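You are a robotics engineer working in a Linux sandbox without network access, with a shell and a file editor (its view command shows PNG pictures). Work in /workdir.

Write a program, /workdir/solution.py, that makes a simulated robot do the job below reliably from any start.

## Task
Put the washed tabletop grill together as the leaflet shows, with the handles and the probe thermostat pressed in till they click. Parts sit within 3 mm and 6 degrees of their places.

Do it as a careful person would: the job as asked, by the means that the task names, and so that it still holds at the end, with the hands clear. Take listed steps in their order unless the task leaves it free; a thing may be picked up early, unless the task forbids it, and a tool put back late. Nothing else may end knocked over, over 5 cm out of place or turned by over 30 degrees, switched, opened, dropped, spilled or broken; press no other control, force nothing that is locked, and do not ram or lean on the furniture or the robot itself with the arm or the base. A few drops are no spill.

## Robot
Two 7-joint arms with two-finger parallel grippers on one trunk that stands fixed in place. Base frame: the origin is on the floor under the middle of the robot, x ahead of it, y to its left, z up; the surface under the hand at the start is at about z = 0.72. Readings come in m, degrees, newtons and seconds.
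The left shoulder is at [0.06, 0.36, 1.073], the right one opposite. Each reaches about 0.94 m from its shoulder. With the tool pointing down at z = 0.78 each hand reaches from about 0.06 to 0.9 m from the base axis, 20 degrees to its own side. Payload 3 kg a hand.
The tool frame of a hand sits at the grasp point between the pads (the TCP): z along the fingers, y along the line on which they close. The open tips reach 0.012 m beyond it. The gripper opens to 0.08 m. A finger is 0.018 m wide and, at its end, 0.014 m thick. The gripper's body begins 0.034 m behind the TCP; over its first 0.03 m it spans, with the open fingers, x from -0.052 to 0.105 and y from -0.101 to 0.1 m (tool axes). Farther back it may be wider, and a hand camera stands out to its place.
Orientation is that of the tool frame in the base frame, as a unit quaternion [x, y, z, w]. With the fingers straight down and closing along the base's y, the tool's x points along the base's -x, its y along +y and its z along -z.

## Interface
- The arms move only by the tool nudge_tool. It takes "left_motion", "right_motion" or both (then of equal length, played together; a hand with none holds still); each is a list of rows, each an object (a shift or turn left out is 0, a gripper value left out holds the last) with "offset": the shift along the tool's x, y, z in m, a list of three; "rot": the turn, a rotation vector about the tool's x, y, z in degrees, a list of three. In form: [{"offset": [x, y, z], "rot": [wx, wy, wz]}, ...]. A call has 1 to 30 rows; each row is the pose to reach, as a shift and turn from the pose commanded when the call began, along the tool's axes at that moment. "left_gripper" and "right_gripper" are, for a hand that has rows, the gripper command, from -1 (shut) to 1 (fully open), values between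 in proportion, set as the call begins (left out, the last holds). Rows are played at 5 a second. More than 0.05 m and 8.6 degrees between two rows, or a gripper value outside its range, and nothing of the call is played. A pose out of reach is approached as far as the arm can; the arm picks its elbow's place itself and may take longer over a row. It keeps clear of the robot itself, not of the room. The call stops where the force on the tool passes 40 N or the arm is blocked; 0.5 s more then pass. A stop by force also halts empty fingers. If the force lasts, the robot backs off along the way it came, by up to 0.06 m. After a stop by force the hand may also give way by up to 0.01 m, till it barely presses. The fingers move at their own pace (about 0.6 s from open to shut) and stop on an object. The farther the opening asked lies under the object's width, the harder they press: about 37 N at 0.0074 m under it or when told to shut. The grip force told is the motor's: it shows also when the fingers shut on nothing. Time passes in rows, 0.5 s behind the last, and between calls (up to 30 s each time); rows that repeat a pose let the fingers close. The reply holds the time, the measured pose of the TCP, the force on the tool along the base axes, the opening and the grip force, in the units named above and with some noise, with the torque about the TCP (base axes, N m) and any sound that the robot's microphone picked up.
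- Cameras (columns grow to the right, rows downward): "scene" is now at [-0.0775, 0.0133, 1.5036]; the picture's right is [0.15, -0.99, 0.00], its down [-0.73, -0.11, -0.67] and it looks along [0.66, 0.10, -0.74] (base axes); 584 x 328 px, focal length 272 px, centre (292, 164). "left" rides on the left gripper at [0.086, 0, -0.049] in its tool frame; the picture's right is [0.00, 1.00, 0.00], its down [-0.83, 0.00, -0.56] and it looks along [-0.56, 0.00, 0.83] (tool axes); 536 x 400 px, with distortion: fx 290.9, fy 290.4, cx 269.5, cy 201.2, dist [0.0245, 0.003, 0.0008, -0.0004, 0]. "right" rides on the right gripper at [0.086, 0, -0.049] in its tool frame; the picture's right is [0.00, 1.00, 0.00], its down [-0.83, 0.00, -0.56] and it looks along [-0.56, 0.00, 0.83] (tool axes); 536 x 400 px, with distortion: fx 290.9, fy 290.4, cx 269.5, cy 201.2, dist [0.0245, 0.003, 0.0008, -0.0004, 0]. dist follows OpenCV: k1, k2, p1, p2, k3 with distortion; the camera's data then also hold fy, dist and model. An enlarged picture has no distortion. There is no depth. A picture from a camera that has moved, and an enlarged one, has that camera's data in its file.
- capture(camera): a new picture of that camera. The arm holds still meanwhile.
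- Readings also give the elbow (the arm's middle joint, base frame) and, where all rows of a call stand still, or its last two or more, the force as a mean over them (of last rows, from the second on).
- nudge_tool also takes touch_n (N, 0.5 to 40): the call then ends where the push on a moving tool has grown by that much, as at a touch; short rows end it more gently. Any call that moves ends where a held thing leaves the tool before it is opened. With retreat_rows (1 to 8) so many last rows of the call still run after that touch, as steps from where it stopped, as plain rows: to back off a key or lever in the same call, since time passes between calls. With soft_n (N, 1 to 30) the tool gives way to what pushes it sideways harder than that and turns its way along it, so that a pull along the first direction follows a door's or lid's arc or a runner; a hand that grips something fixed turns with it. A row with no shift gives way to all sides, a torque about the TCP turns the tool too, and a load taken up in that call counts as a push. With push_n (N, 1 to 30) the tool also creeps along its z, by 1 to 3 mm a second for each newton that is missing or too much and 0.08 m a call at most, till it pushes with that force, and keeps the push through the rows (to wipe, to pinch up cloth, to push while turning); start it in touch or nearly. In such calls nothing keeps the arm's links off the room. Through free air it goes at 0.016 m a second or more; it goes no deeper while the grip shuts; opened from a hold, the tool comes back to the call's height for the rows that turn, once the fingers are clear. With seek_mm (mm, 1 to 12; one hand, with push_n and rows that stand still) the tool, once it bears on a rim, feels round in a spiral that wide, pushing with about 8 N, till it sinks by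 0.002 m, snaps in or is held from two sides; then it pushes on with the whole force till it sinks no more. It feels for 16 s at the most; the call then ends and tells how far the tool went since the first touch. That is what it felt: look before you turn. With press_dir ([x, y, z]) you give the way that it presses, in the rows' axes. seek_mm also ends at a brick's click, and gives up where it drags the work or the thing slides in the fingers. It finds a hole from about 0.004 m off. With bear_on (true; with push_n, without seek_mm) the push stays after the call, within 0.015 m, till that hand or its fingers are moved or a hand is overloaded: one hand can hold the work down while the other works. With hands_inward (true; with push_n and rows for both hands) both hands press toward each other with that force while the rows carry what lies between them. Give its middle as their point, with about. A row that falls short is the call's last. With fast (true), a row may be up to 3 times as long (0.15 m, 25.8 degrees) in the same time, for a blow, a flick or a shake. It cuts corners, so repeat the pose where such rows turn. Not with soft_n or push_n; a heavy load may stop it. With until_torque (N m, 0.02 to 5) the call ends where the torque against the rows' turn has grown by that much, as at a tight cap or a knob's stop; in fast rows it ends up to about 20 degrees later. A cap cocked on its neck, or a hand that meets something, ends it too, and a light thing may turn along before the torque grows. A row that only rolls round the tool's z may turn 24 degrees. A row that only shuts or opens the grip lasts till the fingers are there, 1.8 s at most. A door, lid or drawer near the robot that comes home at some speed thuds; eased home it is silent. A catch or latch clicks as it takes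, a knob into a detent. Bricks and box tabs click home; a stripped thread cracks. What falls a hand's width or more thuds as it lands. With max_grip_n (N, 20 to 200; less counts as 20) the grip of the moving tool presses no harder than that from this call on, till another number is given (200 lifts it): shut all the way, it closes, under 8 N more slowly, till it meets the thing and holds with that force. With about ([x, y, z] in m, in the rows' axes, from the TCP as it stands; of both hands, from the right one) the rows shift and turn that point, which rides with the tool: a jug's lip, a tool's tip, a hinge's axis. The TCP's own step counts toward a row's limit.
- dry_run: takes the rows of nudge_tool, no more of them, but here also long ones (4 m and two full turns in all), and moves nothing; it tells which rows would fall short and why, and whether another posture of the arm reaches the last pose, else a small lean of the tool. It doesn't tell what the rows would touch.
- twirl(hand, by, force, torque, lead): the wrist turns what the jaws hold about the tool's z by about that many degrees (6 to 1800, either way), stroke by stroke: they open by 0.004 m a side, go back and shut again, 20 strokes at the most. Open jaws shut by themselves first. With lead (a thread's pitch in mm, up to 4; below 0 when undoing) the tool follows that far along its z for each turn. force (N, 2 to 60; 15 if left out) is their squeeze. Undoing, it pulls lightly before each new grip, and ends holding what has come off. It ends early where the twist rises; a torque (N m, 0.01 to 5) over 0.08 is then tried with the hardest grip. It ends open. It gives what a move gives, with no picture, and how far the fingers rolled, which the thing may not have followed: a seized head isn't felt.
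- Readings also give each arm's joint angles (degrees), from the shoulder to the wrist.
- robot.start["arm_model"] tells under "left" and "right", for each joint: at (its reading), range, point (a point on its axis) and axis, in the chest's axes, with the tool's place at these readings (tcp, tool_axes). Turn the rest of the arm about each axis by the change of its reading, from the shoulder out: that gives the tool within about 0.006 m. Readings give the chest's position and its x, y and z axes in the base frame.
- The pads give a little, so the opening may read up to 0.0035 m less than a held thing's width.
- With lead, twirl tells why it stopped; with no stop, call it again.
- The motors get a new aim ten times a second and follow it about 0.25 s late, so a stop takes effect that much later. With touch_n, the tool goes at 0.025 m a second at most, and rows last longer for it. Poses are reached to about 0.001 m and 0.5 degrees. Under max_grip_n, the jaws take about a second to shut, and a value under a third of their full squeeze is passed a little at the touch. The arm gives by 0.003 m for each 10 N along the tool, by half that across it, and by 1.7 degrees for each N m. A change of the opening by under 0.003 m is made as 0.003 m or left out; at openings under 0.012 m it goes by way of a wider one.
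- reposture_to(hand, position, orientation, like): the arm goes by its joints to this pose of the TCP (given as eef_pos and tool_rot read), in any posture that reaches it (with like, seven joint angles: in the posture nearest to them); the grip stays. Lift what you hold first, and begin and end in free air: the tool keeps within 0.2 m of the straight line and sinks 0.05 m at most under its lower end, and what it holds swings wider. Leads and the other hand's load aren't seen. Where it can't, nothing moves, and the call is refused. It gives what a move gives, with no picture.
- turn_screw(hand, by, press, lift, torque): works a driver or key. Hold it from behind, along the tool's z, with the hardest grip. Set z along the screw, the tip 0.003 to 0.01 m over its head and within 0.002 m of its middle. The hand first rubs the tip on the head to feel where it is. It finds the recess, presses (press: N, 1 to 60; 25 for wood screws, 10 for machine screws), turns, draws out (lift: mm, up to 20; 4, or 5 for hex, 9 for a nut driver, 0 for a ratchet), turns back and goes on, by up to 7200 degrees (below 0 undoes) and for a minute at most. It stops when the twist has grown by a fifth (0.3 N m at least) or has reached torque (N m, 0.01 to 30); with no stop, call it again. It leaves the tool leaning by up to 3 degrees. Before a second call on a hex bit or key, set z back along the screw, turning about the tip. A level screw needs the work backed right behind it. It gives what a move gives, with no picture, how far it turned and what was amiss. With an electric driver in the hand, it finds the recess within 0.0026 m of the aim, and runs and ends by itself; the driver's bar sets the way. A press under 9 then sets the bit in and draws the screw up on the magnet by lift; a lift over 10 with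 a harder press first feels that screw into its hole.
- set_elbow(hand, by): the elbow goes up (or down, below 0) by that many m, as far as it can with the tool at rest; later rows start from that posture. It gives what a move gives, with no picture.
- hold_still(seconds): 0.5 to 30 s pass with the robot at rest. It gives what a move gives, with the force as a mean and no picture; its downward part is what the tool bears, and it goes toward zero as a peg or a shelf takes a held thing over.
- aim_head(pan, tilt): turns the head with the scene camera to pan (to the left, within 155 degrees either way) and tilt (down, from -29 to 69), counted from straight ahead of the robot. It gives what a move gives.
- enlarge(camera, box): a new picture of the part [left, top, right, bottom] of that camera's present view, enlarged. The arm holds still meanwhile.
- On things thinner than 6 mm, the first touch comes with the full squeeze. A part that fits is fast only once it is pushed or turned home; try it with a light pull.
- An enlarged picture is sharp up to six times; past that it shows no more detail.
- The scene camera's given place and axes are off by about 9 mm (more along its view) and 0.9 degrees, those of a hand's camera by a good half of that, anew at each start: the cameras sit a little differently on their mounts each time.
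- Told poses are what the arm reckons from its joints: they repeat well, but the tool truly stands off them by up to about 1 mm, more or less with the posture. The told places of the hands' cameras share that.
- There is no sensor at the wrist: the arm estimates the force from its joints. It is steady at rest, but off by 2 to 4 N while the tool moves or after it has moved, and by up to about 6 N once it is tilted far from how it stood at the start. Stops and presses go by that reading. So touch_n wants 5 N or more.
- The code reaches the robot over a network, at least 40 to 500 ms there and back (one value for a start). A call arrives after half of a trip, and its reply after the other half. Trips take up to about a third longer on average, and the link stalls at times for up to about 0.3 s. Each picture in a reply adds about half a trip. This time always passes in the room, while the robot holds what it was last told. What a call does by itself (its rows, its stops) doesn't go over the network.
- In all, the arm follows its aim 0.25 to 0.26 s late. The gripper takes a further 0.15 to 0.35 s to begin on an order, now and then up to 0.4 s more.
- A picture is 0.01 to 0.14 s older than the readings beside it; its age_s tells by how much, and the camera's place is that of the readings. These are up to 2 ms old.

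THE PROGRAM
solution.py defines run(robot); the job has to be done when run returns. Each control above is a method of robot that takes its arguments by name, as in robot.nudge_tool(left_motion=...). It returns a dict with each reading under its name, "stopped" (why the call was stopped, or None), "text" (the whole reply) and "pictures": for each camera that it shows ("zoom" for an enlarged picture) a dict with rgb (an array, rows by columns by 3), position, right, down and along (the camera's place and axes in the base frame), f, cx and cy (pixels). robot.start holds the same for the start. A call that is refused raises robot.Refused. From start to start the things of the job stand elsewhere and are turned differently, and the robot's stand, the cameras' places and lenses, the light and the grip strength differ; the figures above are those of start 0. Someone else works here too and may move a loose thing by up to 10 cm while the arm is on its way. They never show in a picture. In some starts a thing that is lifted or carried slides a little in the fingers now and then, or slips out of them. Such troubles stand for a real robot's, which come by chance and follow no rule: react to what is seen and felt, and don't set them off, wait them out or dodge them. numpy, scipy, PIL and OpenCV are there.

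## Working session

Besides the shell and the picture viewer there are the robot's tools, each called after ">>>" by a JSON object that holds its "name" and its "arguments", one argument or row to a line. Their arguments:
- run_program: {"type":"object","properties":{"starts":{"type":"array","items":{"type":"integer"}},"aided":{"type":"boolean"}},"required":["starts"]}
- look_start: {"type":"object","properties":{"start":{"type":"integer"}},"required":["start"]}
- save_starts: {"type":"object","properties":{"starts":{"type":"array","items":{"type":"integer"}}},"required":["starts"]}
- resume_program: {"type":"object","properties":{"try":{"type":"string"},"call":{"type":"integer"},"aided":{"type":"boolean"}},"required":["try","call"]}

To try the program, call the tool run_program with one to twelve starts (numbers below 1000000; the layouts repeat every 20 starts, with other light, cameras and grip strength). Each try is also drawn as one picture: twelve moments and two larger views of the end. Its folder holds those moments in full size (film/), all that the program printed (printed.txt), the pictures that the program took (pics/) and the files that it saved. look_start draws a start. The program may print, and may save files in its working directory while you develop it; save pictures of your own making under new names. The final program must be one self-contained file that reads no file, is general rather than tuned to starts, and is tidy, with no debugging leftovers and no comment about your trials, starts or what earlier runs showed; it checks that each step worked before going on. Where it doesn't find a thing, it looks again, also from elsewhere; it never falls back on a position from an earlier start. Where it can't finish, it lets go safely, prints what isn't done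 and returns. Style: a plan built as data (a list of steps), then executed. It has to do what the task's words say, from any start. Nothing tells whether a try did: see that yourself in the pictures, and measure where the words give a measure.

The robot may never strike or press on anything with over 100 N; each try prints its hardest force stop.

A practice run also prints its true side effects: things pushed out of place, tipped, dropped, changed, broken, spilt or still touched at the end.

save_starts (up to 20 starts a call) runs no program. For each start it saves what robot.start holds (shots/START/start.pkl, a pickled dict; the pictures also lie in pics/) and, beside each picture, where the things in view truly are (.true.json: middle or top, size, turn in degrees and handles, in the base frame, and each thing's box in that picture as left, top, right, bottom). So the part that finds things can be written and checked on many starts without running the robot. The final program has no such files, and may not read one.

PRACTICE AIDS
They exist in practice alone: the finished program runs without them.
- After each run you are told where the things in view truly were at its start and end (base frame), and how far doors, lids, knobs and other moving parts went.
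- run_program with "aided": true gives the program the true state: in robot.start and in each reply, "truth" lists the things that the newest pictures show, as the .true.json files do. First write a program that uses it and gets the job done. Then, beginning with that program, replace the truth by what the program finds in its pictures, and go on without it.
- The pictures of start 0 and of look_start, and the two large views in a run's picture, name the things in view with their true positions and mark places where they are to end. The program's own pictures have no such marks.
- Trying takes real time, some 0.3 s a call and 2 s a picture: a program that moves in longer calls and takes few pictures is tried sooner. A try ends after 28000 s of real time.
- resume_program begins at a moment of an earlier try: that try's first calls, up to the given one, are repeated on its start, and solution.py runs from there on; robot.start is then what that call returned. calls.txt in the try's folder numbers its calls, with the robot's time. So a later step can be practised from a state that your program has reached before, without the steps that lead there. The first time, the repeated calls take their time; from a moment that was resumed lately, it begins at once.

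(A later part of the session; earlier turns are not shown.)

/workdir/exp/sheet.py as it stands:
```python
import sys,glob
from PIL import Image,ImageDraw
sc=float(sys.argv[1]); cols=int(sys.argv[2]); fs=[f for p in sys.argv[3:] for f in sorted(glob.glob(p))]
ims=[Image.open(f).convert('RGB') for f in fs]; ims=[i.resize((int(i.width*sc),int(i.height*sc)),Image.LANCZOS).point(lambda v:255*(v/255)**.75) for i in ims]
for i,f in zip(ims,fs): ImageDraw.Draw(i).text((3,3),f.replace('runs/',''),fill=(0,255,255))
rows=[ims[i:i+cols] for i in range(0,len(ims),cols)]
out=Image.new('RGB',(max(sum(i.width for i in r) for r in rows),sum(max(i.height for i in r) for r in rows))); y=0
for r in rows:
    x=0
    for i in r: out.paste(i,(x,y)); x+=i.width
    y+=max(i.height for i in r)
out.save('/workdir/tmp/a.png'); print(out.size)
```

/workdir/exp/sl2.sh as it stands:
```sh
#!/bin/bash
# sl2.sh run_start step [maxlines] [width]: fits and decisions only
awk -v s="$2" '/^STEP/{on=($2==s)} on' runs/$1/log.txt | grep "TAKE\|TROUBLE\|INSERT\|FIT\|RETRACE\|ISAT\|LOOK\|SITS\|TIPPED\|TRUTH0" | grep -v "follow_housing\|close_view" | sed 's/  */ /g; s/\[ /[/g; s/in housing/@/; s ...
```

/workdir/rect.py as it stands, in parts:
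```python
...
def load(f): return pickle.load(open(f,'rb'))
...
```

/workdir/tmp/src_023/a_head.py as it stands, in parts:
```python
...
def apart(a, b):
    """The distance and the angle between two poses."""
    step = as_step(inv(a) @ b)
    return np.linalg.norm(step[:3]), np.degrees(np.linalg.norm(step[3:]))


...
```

```bash
cd /workdir && cat > exp/mends3.py <<'P'
from exp.refit import *
import os
if not os.path.exists('tmp/m3.pkl'):
    R=pickle.load(open('tmp/red.pkl','rb')); rows=[]
    for d,f,st,arm,row in R:
        sc,n,*m=row[1]
        if sc>.6 and np.linalg.norm(m)<1.7+n/80:
            D=pickle.load(open(d+'/'+f+'.pkl','rb')); rows.append((d,st,arm,n,np.array(m),D['views'][0]['tool'],D['found']))
    pickle.dump(rows,open('tmp/m3.pkl','wb'))
rows=pickle.load(open('tmp/m3.pkl','rb'))
def ev(width,prior,other,cap,least):
    E=[];S=[]
    for i,(d,st,arm,n,m,T,H) in enumerate(rows):
        if n<130 or st<5 or st==20: continue
        past=[r for r in rows[max(0,i-90):i] if r[0]==d and r[1]<st and r[3]>least]
        w=np.array([min(r[3],cap)/cap*np.exp(-(apart(T,r[5])[1]/width)**2)*(1 if r[2]==arm else other) for r in past])
        p=(w@np.array([r[4] for r in past]))/(w.sum()+prior) if len(w) else np.zeros(3)
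        E.append(m-p); S.append(st)
    E=np.array(E); return np.sqrt((E**2).mean(0)),np.percentile(np.linalg.norm(E[:,:2],axis=1),[50,90,98])
for a in [(1e4,1e6,0,200,85),(1e4,1,0,200,85),(1e4,3,0,200,85),(1e4,3,1,200,85),(1e4,3,.3,200,85),(90,1,0,200,85),(90,2,0,200,85),(90,2,.3,200,85),(60,1,0,200,85),(60,1,.3,200,85),(60,1,1,200,85),(40,1,.3,200,85),(120,2,0,200,85),(120,2,0,100,130)]:
    print(a,*ev(*a))
P
OMP_NUM_THREADS=1 ./py exp/mends3.py; exp/sl2.sh 023_start81 12 24 | tail -4; python3 exp/sheet.py 0.5 1 'runs/023_start81/f182_*.jpg' 'runs/023_start81/f187_*.jpg' 'runs/023_start81/f190_*.jpg'
```

```text
(10000.0, 1000000.0, 0, 200, 85) [1.01 0.66 0.32] [1.06 1.8  2.1 ]
(10000.0, 1, 0, 200, 85) [0.84 0.56 0.35] [0.82 1.54 1.89]
(10000.0, 3, 0, 200, 85) [0.83 0.53 0.33] [0.82 1.48 1.76]
(10000.0, 3, 1, 200, 85) [0.97 0.62 0.35] [1.   1.71 2.35]
(10000.0, 3, 0.3, 200, 85) [0.88 0.54 0.33] [0.9  1.5  1.98]
(90, 1, 0, 200, 85) [0.69 0.51 0.34] [0.67 1.27 1.73]
(90, 2, 0, 200, 85) [0.71 0.5  0.33] [0.7  1.28 1.7 ]
(90, 2, 0.3, 200, 85) [0.72 0.5  0.33] [0.7  1.31 1.79]
(60, 1, 0, 200, 85) [0.68 0.48 0.34] [0.64 1.27 1.64]
(60, 1, 0.3, 200, 85) [0.68 0.5  0.34] [0.65 1.26 1.75]
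(60, 1, 1, 200, 85) [0.72 0.58 0.36] [0.73 1.39 1.96]
(40, 1, 0.3, 200, 85) [0.68 0.51 0.35] [0.68 1.28 1.75]
(120, 2, 0, 200, 85) [0.73 0.51 0.33] [0.71 1.3  1.72]
(120, 2, 0, 100, 130) [0.73 0.51 0.33] [0.73 1.3  1.74]
 SITS True
 LOOK sloped splash guard right seat 11 call 388
 f172_seat_guard 0.96/341 0.94/199 0.98/142 [0.5 -0.1 0.1 -2.8 0.1 -0. ] @ [5.5 -129.1 44.1 -2.8 0.1 -0. ]
 SITS True
(840, 891)
```

View /workdir/tmp/a.png

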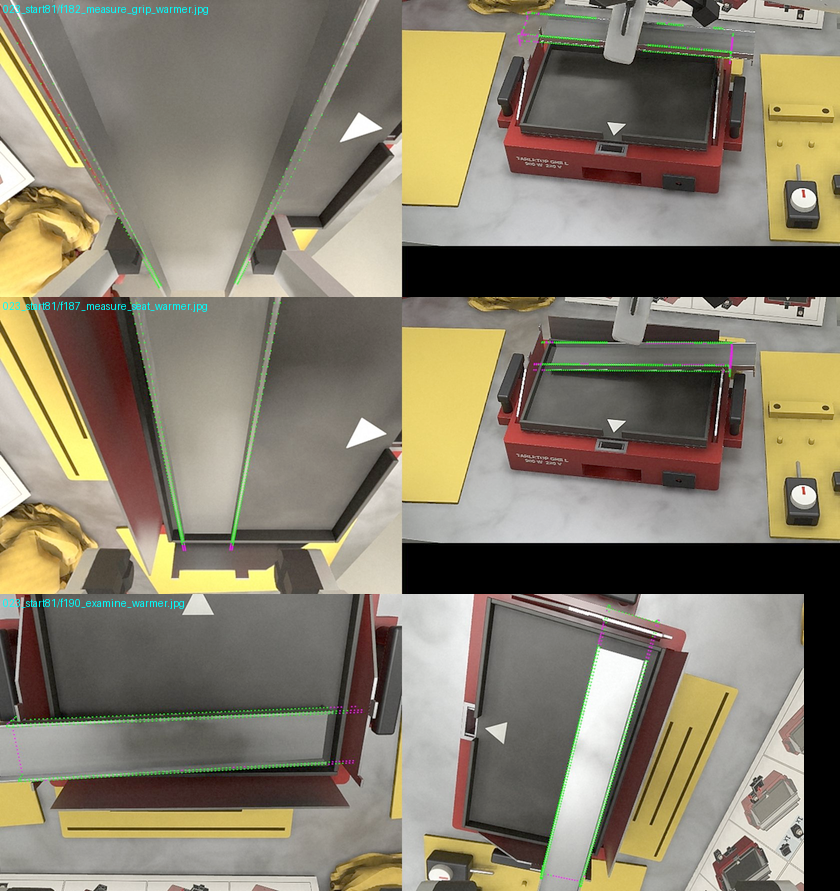

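```bash
cd /workdir && wc -l src/*.py && cat src/i_job.py
```

```text
   112 src/a_head.py
   149 src/b_shape.py
   225 src/c_parts.py
   280 src/d_vision.py
   282 src/e_arm.py
   114 src/f_kinds.py
   216 src/g_bench.py
   116 src/h_planning.py
   594 src/i_job.py
    38 src/j_plan.py
  2126 total
# --------------------------------------------------------------------------------------------------- getting about

class Pilot:
    """Moves the two arms about over the table."""

    def __init__(self, robot):
        self.robot = robot
        self.arms = Arm(robot, "right"), Arm(robot, "left")
        self.bench = None

    def travel(self, arm, pose, gap=None):
        """Takes a hand up, across at a height at which it clears everything, and down to a pose."""
        if pose is not arm.home:
            self.park(but=arm)
        speed = arm.load.kind.speed if arm.load else 1.0
        for height in min(arm.pose[2, 3], pose[2, 3]) + np.arange(0, 0.3, 0.015):
            path = arm.route(pose, height)
            if self.is_clear(arm, path, gap):
                break
        for leg in (path[:1], path[1:], [pose]):
            distance, angle = apart(arm.pose, leg[-1])
            if distance > 3 * MM or angle > 1:
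                arm.move(*leg, speed=speed, gap=gap if len(leg) > 1 else None)
            if len(leg) > 1:
                arm.raise_elbow()
        if gap is not None and abs(arm.opening - gap) > 3:
            arm.set_gap(gap)

    def is_clear(self, arm, path, gap):
        if self.bench is None:
            return True
        others = self.bench.bodies(arm.load) + [(SURROUNDINGS, self.bench.table), (TOP, self.bench.table @ mm(z=35))]
        for a, b in zip(path, path[1:]):
            step = as_step(inv(a) @ b)
            for share in np.linspace(0, 1, int(np.linalg.norm(step) / 0.03) + 2):
                if room_between(arm.bodies(a @ as_pose(step * share), gap), others, 12 * MM) < 12 * MM:
                    return False
        return True

    def park(self, but=None):
        for arm in self.arms:
            if arm is not but and apart(arm.pose, arm.home)[0] > 0.03:
                self.travel(arm, arm.home, OPEN)


# -------------------------------------------------------------------------------------------------------- looking

RIGHT_HAND_KINDS = [CUP, THERMOSTAT, ELEMENT, WARMER, HANDLE, CHUTE, INSULATOR]
AREAS = [((0.0, 0.38), 0.36, [PLATE, REFLECTOR]),           # middle, viewing distance, and the kinds likely there
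         ((0.16, 0.0), 0.24, [BACK_GUARD, SIDE_GUARD]),
         ((0.0, -0.24), 0.32, RIGHT_HAND_KINDS),
         ((0.0, -0.46), 0.34, RIGHT_HAND_KINDS)]
ANGLES = [(0, 22), (75, 22), (-75, 22), (40, 35), (-40, 35), (0, 42)]       # bearings and slants to look from
CALIBRATION_ANGLES = [(0, 15), (50, 30), (-60, 34), (-120, 34), (-180, 25), (0, 45), (25, 42), (-25, 42)]


def sight_housing(view, near, radius, grid, sweep, others=()):
    """The best fit of the housing within a radius of a pose and a sweep of turns."""
    poses = search(view, HOUSING, turn(z=heading(near)), near[:3, 3], radius, grid, sweep, keep=4)
    fits = [fit(HOUSING, pose, [view], spread(2 * grid, 2 * grid, 4, 0.6, 0.6, 1), others) for pose in poses]
    return max(fits, key=lambda found: found.score, default=Fit(near))


class Scout(Pilot):
    """Finds the housing and the parts."""

    def __init__(self, robot):
        super().__init__(robot)
        self.head = Camera(robot, "scene", np.eye(4))

    def look(self, arm, target, bearing, slant, distance, points=None):
        """A hand camera's picture of a target, or None where that viewpoint is awkward."""
        pose = arm.viewpoint(target, bearing, slant, distance)
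        if arm.strain(pose) > 5 or self.bench.room(arm.bodies(pose, OPEN)) < 0.02:
            return None
        self.travel(arm, pose, OPEN)
        return arm.picture(points)

    def inspect(self, centre, distance, points=None, first=0):
        """Two views of a spot from different sides, by whichever arm can take them."""
        views = []
        for arm in sorted(self.arms, key=lambda arm: np.linalg.norm(arm.points[0] - centre)):
            for bearing, slant in ANGLES[first:] + ANGLES[:first]:
                if len(views) < 2:
                    views += filter(None, [self.look(arm, centre, -bearing * arm.side, slant, distance, points)])
        return views

    def overview(self, points=None):
        view = self.head.picture(np.eye(4), points)
        view.blockers = [body for arm in self.arms for body in (arm.limbs(), *arm.bodies(arm.pose)[:2])]
        return view

    def find_housing(self):
        """The red housing's rough pose, from the head camera."""
        for pan, tilt in ((None, None), (0, 48), (25, 45), (-25, 45)):
            if pan is not None:
                self.head.place = View(self.robot.aim_head(pan=pan, tilt=tilt)["pictures"]["scene"]).told
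            view = self.overview()
            red, green, blue = np.moveaxis(view.smooth, 2, 0)
            mask = ((red > 1.8 * green) & (red > 1.8 * blue) & (red > 40)).astype(np.uint8)
            _, _, stats, centres = cv2.connectedComponentsWithStats(cv2.dilate(mask, np.ones((3, 3))))
            for blob in np.argsort(-stats[1:, cv2.CC_STAT_AREA])[:3] + 1:
                centre = view.ground(centres[blob], TABLE_HEIGHT + 0.04)[0]
                close = self.overview(around(centre, 0.2))
                found = sight_housing(close, shift(*centre[:2], TABLE_HEIGHT), 0.07, 2.5, 90)
                if found.score > 0.5:
                    return shift(*found.pose[:2, 3], TABLE_HEIGHT) @ turn(z=heading(found.pose))
        raise Trouble("the housing is not to be seen")

    def calibrate_hand(self, arm, housing, doubt):
        """Finds how a hand's camera truly sits; returns the housing's pose as it shows then, or None on failure."""
        centre = apply(housing, (0, 0, 0.05))
        ahead = np.degrees(np.arctan2(*(centre - arm.points[0])[1::-1]))
        for aside in (0, 20, -20):
            views, sightings, arm.camera.mount[:] = [], [], np.eye(4)
            for bearing, slant in CALIBRATION_ANGLES:
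                bearing = ahead + aside + bearing * arm.side
                view = len(views) < 4 and self.look(arm, centre, bearing, slant, 0.3, around(centre, 0.17))
                for level in (0, 12, -12) if view else ():
                    found = sight_housing(view, mm(z=level) @ housing, 0.05, 1.5, 8)
                    if found.score > 0.82:
                        views.append(view)
                        sightings.append(found.pose)
                        break
            if len(views) > 1:
                pad_view = arm.picture()
                pad_view.blockers = []
                pose, factor, strays = calibrate(pad_view, HOUSING, housing, doubt, views, sightings)
                if strays < 4 * MM:
                    arm.camera.focal_scale = factor
                    return pose
        return None

    def get_bearings(self):
        """Finds the housing, and by it how the three cameras truly sit."""
        self.park()
        sightings = [self.find_housing()]
        for _ in range(3):
            housing, doubt = sightings[-1], spread(20, 20, 3, 0.1, 0.1, 5)
            self.bench = Bench(housing)
            for arm in sorted(self.arms, key=lambda arm: np.linalg.norm(arm.points[0] - sightings[-1][:3, 3])):
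                if housing is not None:
                    housing, doubt = self.calibrate_hand(arm, housing, doubt), spread(1, 1, 1, 0.1, 0.1, 0.15)
            self.park()
            sightings.append(self.find_housing())
            if housing is not None and apart(*sightings[-2:])[0] < 12 * MM:
                break
        else:
            raise Trouble("the cameras cannot be calibrated")
        self.bench = Bench(housing)
        if apart(sightings[0], sightings[-1])[0] > 12 * MM:
            self.bench.table = sightings[0] @ inv(sightings[-1]) @ housing
        view = self.overview(around(apply(housing, HOUSING.middle), 0.17))
        sightings = [sight_housing(view, mm(z=level) @ housing, 0.06, 1.5, 8) for level in range(-45, 46, 15)]
        found = fit(HOUSING, max(sightings, key=lambda found: found.score).pose, [view], spread(6, 6, 6, 1, 1, 1))
        self.head.mount[:] = inv(view.told) @ housing @ inv(found.pose) @ view.pose

    def examine(self, kind, pose, but=None, doubt=None):
        """A closer look from two sides at a place where a part seems to be."""
        shape = kind.shape
        middle = apply(pose, shape.middle)
        views = self.inspect(middle, max(0.19, shape.size), np.vstack([apply(pose, shape.frame), around(middle, 0.05)]))
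        if not views:
            return Fit(pose)
        doubt = spread(2.5, 2.5, 3, 3, 3, 3, upright_at(shape, pose)) if doubt is None else doubt
        return best_fit(shape, pose, views, doubt, 2.5, self.bench.bodies(but))

    def recognise(self, kind, views, levels=(4,), doubtful=0):
        """Adds the missing parts of a kind that show in the views; so many doubtful places get a closer look."""
        bench, tried = self.bench, []
        fits = bench.candidates(kind, views, levels) if bench.missing(kind) else []
        for found in sorted(fits, key=lambda found: -found.score):
            middle = apply(found.pose, kind.shape.middle)
            if not bench.missing(kind) or found.score < 0.45:
                break
            if any(np.linalg.norm(middle - other) < 8 * MM for other in tried):
                continue
            if not bench.plausible(kind, found.pose, views):
                continue
            if found.score < 0.74:
                if len(tried) >= doubtful:
                    break
                tried.append(middle)
                found = bench.discount(kind, self.examine(kind, found.pose))
            if found.score > 0.68:
                bench.add(kind, found.pose)

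    def survey(self, kinds):
        """Looks over the areas where parts of these kinds are likely to be."""
        seen = []
        for (x, y), distance, likely in AREAS:
            wanted = [kind for kind in likely if kind in kinds and self.bench.missing(kind)]
            if wanted:
                views = self.inspect(apply(self.bench.table, (x, y, 0.01)), distance)
                seen += [(kind, views) for kind in wanted]
                for kind in wanted:
                    self.recognise(kind, views)
        for kind, views in seen:
            self.recognise(kind, views, doubtful=2)

    def retrace(self, part):
        """Looks from four sides round the spot where a part was lost, and takes the best that fits for it."""
        bench, kind, levels = self.bench, part.kind, self.bench.levels_at(part.middle)
        spot = np.r_[part.middle[:2], bench.table[2, 3] + max(np.mean(levels), 20) * MM]
        views = self.inspect(spot, 0.3) + self.inspect(spot, max(0.22, 0.9 * kind.shape.size), first=3)
        for other in bench.neighbours(part, 0.09) if views else []:
            found = bench.refit(other, views)
            if found.score > 0.7 and found.views > 1:
                other.pose = found.pose
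        fits = [bench.refit(Part(kind, pose), views) for other, pose, _ in bench.haunts if other is kind and views]
        fits = [found for found in fits if found.views > 1 and bench.plausible(kind, found.pose, views)]
        if not any(found.score > 0.8 for found in fits):
            fits += bench.fallen(part, views, levels + [20])
            resting = [] if kind.sway else bench.candidates(kind, views[:2], levels)
            fits += [bench.polish(kind, found.pose, views) for found in resting if found.score > 0.5]
        fits = [found for found in fits if bench.plausible(kind, found.pose, views)]
        found = max(fits, key=lambda found: found.score, default=Fit(part.pose))
        if 0.42 < found.score < 0.68:
            found = max(found, bench.discount(kind, self.examine(kind, found.pose)), key=lambda found: found.score)
        if found.score > 0.68 - 0.04 * min(part.sought, 2):
            bench.add(kind, found.pose)
        part.sought += 1

    def find(self, kind):
        """Sees to it that a loose part of the kind is known: looks where one was lost, and then ever more widely."""
        bench = self.bench
        lost = [part for part in bench.lost if part.kind is kind]
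        for part in lost:
            if bench.missing(kind):
                self.retrace(part)
        if not bench.loose(kind) and not (kind.sway and lost):
            self.survey([kind])
            last = lost[0].middle if lost else bench.housing[:3, 3]
            spots = [apply(bench.table, (x, y, 0.02)) for x in (-0.11, 0.11) for y in np.arange(-0.5, 0.55, 0.2)]
            for spot in sorted(spots, key=lambda spot: np.linalg.norm(spot - last)):
                if not bench.loose(kind):
                    self.recognise(kind, self.inspect(spot, 0.27, first=1), bench.levels_at(spot), doubtful=2)
        if not bench.loose(kind):
            raise Trouble("no %s is to be found" % kind.name)

    def follow_housing(self, newest=None):
        """A view from the head; by it, the housing and what is seated in it are followed if they have moved."""
        bench = self.bench
        view = self.overview(apply(bench.housing, around((-0.02, 0, 0.06), 0.19)))
        others = bench.bodies()[1:]
        found = fit(HOUSING, bench.housing, [view], spread(1.5, 1.5, 0.1, 0.02, 0.02, 0.5), others)
        if found.score < 0.55 and found.count > 150:
            moved = sight_housing(view, bench.housing, 0.12, 2.0, 60, others)
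            found = moved if moved.score > 0.65 else found
        if found.score >= 0.55 and found.count > 150:
            for part in bench.parts:
                if part.seated or part is newest:
                    part.pose = found.pose @ inv(bench.housing) @ part.pose
            bench.housing = found.pose
        return view

    def close_view(self, arm, part, place, mend):
        """A hand camera's picture of a part at a place.

        mend is the small shift that makes the hand's told pose agree with the housing. It is improved by what shows
        of the housing, applied to the view, and returned with it.
        """
        bench, shape = self.bench, part.kind.shape
        points = np.vstack([apply(pose, shape.frame) for pose in (part.pose, bench.housing @ place.pose)])
        view = arm.picture(np.vstack([points, around(points.mean(0), 0.06)]))
        doubt = spread(0.8, 0.8, 0.6, 0.1, 0.1, 0.1, inv(bench.housing) @ arm.pose)
        found = fit(HOUSING, inv(mend) @ bench.housing, [view], doubt, bench.bodies()[1:])
        change, total = (apart(pose, found.pose)[0] / MM for pose in (inv(mend) @ bench.housing, bench.housing))
        if found.score > 0.6 and total < 1.7 + found.count / 80 and (change < 1.8 or found.count > 85):
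            mend = bench.housing @ inv(found.pose)
        view.told, view.tool = mend @ view.told, mend @ view.tool
        return view, mend


# ------------------------------------------------------------------------------------------------------- handling
< truncated lines 288-309 >
...iew])
        if found.score < enough:
            raise Lost(part, "is not where it was")
        part.pose = found.pose
        tool = part.pose @ hold.pose @ turn(x=move.slack)
        arm.settle(tool @ mm(z=-32))
        depth = part.kind.reach_down
        touched = arm.feel(tool @ mm(z=-8), 7, 4, expected=0) or arm.feel(tool @ mm(z=depth), 5, expected=depth + 2)
        if (inv(tool) @ arm.pose)[2, 3] < -3.5 * MM:
            raise Lost(part, "is not free to be grasped")
        if touched:
            arm.move(arm.pose @ mm(z=-1), speed=0.1)
        if part.kind.sway and move.slack:
            most = np.radians(part.kind.sway)
            angle = np.clip((tool @ inv(hold.pose))[2, 1], -most, most) - part.pose[2, 1]
            arm.go(shift(*-part.pose[:3, 1] * angle * (hold.pose[2, 3] - 15 * MM)) @ arm.pose, speed=0.05)
        arm.set_gap(0)
        if not max(hold.width - 3.6, 0.7) < arm.opening < hold.width + 3 + abs(move.slack) / 4:
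            raise Lost(part, "did not come between the fingers as it should")
        bench.misses.pop()
        bench.leave(part)
        arm.load, arm.hold, arm.grip, part.seated = part, hold, inv(hold.pose), False
        self.origin = arm.pose @ arm.grip, self.way_out(part.place) if part.place else mm(z=30)
        arm.swing(arm.pose, 0, 1)
        if arm.feel(self.origin[1] @ arm.pose, 14, stride=4):
            bench.misses.append((part.kind, part.middle, arm, hold))
            arm.load = None
            raise Lost(part, "is stuck")

    def way_out(self, place):
        return shift(*self.bench.housing[:3, :3] @ place.clear * MM)

    def measure_grip(self, part, move, mend, grip, pitch=1.2):
        """Measures how a part lies in the fingers, where it is expected as grip says, to within a pitch in degrees."""
        arm, overview = move.arm, self.follow_housing()
        view, mend[:] = self.close_view(arm, part, move.place, mend)
        doubt = spread(1.2, 0.7, 1.5, 0.7, pitch, 0.5, inv(grip))
        found = best_fit(part.kind.shape, view.tool @ grip, [view, overview], doubt, (4, 2, 4, 3, 7, 3),
                         self.bench.bodies(part), view.tool @ arm.grip)
        if found.score > 0.5:
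            arm.grip = inv(view.tool) @ found.pose
        elif move.place.exact:
            raise Trouble("the %s cannot be made out in the fingers" % part.kind.name)

    def show_face(self, part, move, mend, hover):
        """Measures a guard that the cameras would see edge on, while its face is turned towards the head."""
        arm, here = move.arm, shift(*hover[:3, 3])
        towards = unit(self.head.place[:3, 3] - hover[:3, 3])
        poses = [mm(z=8) @ here @ turn(z=angle) @ inv(here) @ hover for angle in (0, 20, -20, 40, -40, 60, -60)]
        poses = [pose for pose in poses if abs((pose @ arm.grip)[:3, 1] @ towards) > 0.3 and arm.strain(pose) < 15]
        if poses:
            self.travel(arm, poses[0])
            self.measure_grip(part, move, mend, arm.grip)

    def line_up(self, part, move, mend, aside):
        """Brings the held part exactly before its place; returns the tool's pose at which it will be in there."""
        bench, arm, place = self.bench, move.arm, move.place
        target = shift(*place.pose[:3, :3] @ mm(*aside)[:3, 3]) @ move.target
        grip, pitch = (arm.grip, 0.3) if place.wall else (inv(move.hold.pose), 1.2)
        for _ in range(4):
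            self.measure_grip(part, move, mend, grip, pitch)
            goal = mm(z=place.drop) @ inv(mend) @ bench.housing @ target @ inv(arm.grip)
            before = self.way_out(place) @ goal
            distance, angle = apart(arm.pose, before)
            if arm.solve(goal) is None:
                raise Trouble("the %s has turned too far in the fingers" % part.kind.name)
            if distance > 40 * MM:
                self.travel(arm, mm(z=22) @ before)
            elif distance > 10 * MM:
                arm.move(mm(z=(arm.pose[2, 3] - before[2, 3]) / MM) @ before, speed=0.3)
            arm.settle(before)
            if distance < 4 * MM and angle < 2.5:
                break
        if place.clear[2] == 0:
            goal = self.level_with_table(arm, place, goal)
        return goal

    def level_with_table(self, arm, place, goal):
        """Sets the height at which a part goes in from the front by touching the table with it."""
        height = place.pose[2, 3] + place.drop * MM
        if arm.feel(shift(z=-height - 4 * MM) @ arm.pose, 5, expected=7):
            goal = shift(z=np.clip(arm.pose[2, 3] + height - goal[2, 3], -4 * MM, 4 * MM)) @ goal
        arm.settle(self.way_out(place) @ goal)
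        return goal

    def insert(self, arm, place, goal, seek):
        """Feels the held part into its place; returns whether it has got so far that the hand may let go."""
        inward = -unit(self.way_out(place)[:3, 3])

        def short():
            return (goal[:3, 3] - arm.pose[:3, 3]) @ inward / MM

        arm.clicked = False
        if arm.hold.hang:
            arm.feel(goal, 8, stride=2)
            goal = arm.swing(goal, 1, 0)
            arm.feel(mm(z=-5) @ goal, 5)
            return True
        arm.feel(shift(*inward * (0 if place.drop and place.clear[2] else 6 * MM)) @ goal, 8, stride=2)
        if place.clear[2] == 0 and not place.clicks and short() > 1:
            arm.feel(shift(*inward * 5 * MM) @ goal, 11)
        if seek and short() > place.guided:
            arm.seek(inward, 8)
        if short() > place.guided:
            return False
        if place.wall:
            arm.go(self.bench.housing @ place.leaning @ inv(self.bench.housing) @ arm.pose, speed=0.04)
        return not place.clicks or self.press_home(arm, inward, goal)

    def press_home(self, arm, inward, goal):
        """Presses the held part in, ever harder, till it clicks; without a click, a light pull tells if it is fast."""
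        for force, depth in ((16, 6), (25, 8), (30, 11), (35, 16)):
            if not arm.clicked and not arm.feel(shift(*inward * depth * MM) @ goal, force):
                arm.move(shift(*inward * -2 * MM) @ arm.pose, speed=0.05)
        return arm.clicked or bool(arm.feel(shift(*inward * -8 * MM) @ arm.pose, 6))

    def put(self, part, move):
        arm, place, mend = move.arm, move.place, np.eye(4)
        self.bench.haunts.append((part.kind, self.bench.housing @ place.pose, place))
        part.place = None
        if place.clear[2] == 0:
            self.travel(arm, mm(z=95) @ self.bench.housing @ move.target @ inv(arm.grip))
            _, mend = self.close_view(arm, part, place, mend)
        for count, aside in enumerate(place.tries):
            hover = mm(z=place.drop + 22) @ self.way_out(place) @ self.bench.housing @ move.target @ inv(arm.grip)
            if place.wall:
                self.show_face(part, move, mend, hover)
            if place.wall or not count:
                self.travel(arm, hover)
            goal = self.line_up(part, move, mend, aside or ())
            part.place = place
            if self.insert(arm, place, goal, seek=aside is None):
                self.let_go(arm)
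                self.placings.append(place)
                part.pose = self.bench.housing @ place.pose @ move.place_twin
                return self.verify(arm, part, mend)
            arm.feel(self.way_out(place) @ goal, 14, stride=4)
            part.place = None
        raise Trouble("the %s does not go into its place" % part.kind.name)

    def let_go(self, arm):
        arm.load = None
        if arm.squeezes and arm.opening > 0.6:
            arm.set_gap(arm.opening + 9)
        arm.move(arm.pose @ BACK_OFF, speed=0.4)

    def measure_seat(self, arm, part, mend):
        """Measures how a part sits in its place, under the hand."""
        overview = self.follow_housing(part)
        view, mend[:] = self.close_view(arm, part, part.place, mend)
        doubt = spread(*part.place.play)
        return best_fit(part.kind.shape, part.pose, [view, overview], doubt, 3, self.bench.bodies(part))

    def verify(self, arm, part, mend):
        """Returns whether a part that has just been put down sits in its place."""
        found = self.measure_seat(arm, part, mend)
        if found.score < 0.55 or not self.is_at(part, found.pose):
            self.park()
            self.follow_housing(part)
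            first, found = found, self.examine(part.kind, part.pose, part, spread(*part.place.play))
            if found.score < first.score - 0.15:
                found = first
            if found.score < 0.7:
                found = max(found, self.examine(part.kind, first.pose, part), key=lambda found: found.score)
        if part.place.clicks and arm.clicked and (found.score < 0.55 or apart(found.pose, part.pose)[0] < 7 * MM):
            return True
        if found.score < 0.55:
            raise Lost(part, "has not stayed in its place")
        sits = self.is_at(part, found.pose)
        if not (sits and part.place.wall):
            part.pose = found.pose
        return sits

    def is_at(self, part, pose):
        """Whether a measured pose agrees with the one that a part has in its place."""
        shape = part.kind.shape
        outward = unit(self.way_out(part.place)[:3, 3])
        proud = (apply(pose, shape.frame) - apply(part.pose, shape.frame)) @ outward
        aside = np.linalg.norm(apply(pose, shape.middle) - part.middle)
        within = min(part.place.within + 0.5 * (self.placings.count(part.place) - 1), 4)
        return proud.max() < 4.5 * MM and aside < within * MM and apart(pose, part.pose)[1] < 6

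    def put_back(self, arm):
        """Takes the held part back to where it came from, or failing that sets it down where the hand is."""
        part, (pose, way_out) = arm.load, self.origin
        tool = pose @ arm.hold.tip() @ inv(arm.grip)
        try:
            self.travel(arm, mm(z=10) @ way_out @ tool)
            if not arm.feel(way_out @ tool, 6, stride=3) and not arm.feel(tool, 7, stride=2, expected=4):
                arm.feel(mm(z=-5) @ arm.swing(tool, 1, 0), 6)
        except Trouble:
            if arm.load:
                arm.feel(mm(z=-200) @ arm.pose, 6, stride=3)
        finally:
            self.bench.lose(part)

    def recover(self, arm):
        """Frees a hand after a trouble, and sees whether the housing has kept its place."""
        if arm.load:
            self.put_back(arm)
        self.let_go(arm)
        self.park()
        self.follow_housing()

    def choose(self, kind, seat):
        """The next move by which a part of the kind gets to a seat, and the part that is moved in it."""
        bench = self.bench
        self.find(kind)
        loose = bench.loose(kind)
        for parts, with_stops in itertools.product((list(filter(bench.is_urgent, loose)), loose), (False, True)):
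            plans = [(*plan_moves(bench, self.arms, part, seat, stops_for(bench, part) if with_stops else []), part)
                     for part in parts]
            cost, moves, part = min(plans, key=lambda plan: plan[0], default=(np.inf, [], None))
            if cost < (np.inf if with_stops else 20):
                return part, moves[0]
        for other in bench.neighbours(loose[0], 0.2)[:3] if bench.misses_at(loose[0]) else []:
            move = plan_room(bench, self.arms, loose[0], seat, other)
            if move:
                return other, move
        bench.misses.append((kind, loose[0].middle, None, None))
        raise Lost(loose[0], "cannot be brought to its place by either hand")

    def attempt(self, kind, seat):
        """One pick and place on the way to a seat; returns whether a part sits there after it."""
        arm = None
        try:
            part, move = self.choose(kind, seat)
            arm = move.arm
            self.take(part, move)
            part.seated = self.put(part, move) and move.place is seat
            return part.seated
        except Trouble as trouble:
            if isinstance(trouble, Lost):
                self.bench.lose(trouble.part)
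            if arm:
                self.recover(arm)
            raise

    def put_in(self, kind, seat):
        """Brings a part of the kind to its seat, whatever comes between, or raises the last trouble."""
        last, told = Trouble("the %s does not sit in its place" % kind.name), []
        for _ in range(14):
            try:
                if self.attempt(kind, seat):
                    return
            except Trouble as trouble:
                last, told = trouble, told + [str(trouble)]
                if told.count(told[-1]) > (6 if isinstance(trouble, Lost) else 2):
                    break
        raise last

    def set_right(self, arm, part, grasp, opening):
        """Returns whether a seated part still sits well. If not, a guard is pinched upright; another counts as loose."""
        bench, place, middle, mend = self.bench, part.place, part.kind.shape.middle, np.eye(4)
        self.travel(arm, part.pose @ grasp @ BACK_OFF, opening)
        found = self.measure_seat(arm, part, mend)
        aside = np.linalg.norm(apply(found.pose, middle) - apply(bench.housing @ place.pose, middle))
        if found.score < 0.6 or (aside < 2.7 * MM and lean(found.pose) < 4.5):
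            return True
        if place.wall:
            tool = inv(mend) @ found.pose @ grasp
            arm.settle(tool @ mm(z=-32))
            if not arm.feel(tool, 6, stride=2, expected=2):
                arm.set_gap(0)
                arm.go(inv(mend) @ bench.housing @ place.leaning @ inv(bench.housing) @ part.pose @ grasp, speed=0.04)
            self.let_go(arm)
        else:
            part.pose, part.seated = found.pose, False
        return False

    def look_after(self, kind, seat):
        """Sees to it that a part which stands loosely in its seat has not been shaken out of it by later steps."""
        for _ in range(3):
            part = next(part for part in self.bench.parts if part.place is seat and part.seated)
            ways = ways_to_hold(self.bench, self.arms, part, part.pose, seat.clear, [0])
            if not ways:
                return
            arm, hold = min(ways, key=lambda way: way[1].cost + ways[way][0])
            try:
                if self.set_right(arm, part, ways[arm, hold][1] @ hold.pose, hold.opening):
                    return
            except Trouble:
                self.recover(arm)
            if not part.seated:
                self.put_in(kind, seat)
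        print("The %s may sit a little off its place." % kind.name)

    def withdraw(self):
        """Sets down what a hand still holds, and takes both hands away."""
        for arm in self.arms:
            try:
                if arm.load:
                    self.recover(arm)
                self.park(but=self.arms[arm is self.arms[0]])
            except (Trouble, self.robot.Refused) as trouble:
                print("The %s hand is not clear, since %s." % (arm.name, trouble))
```

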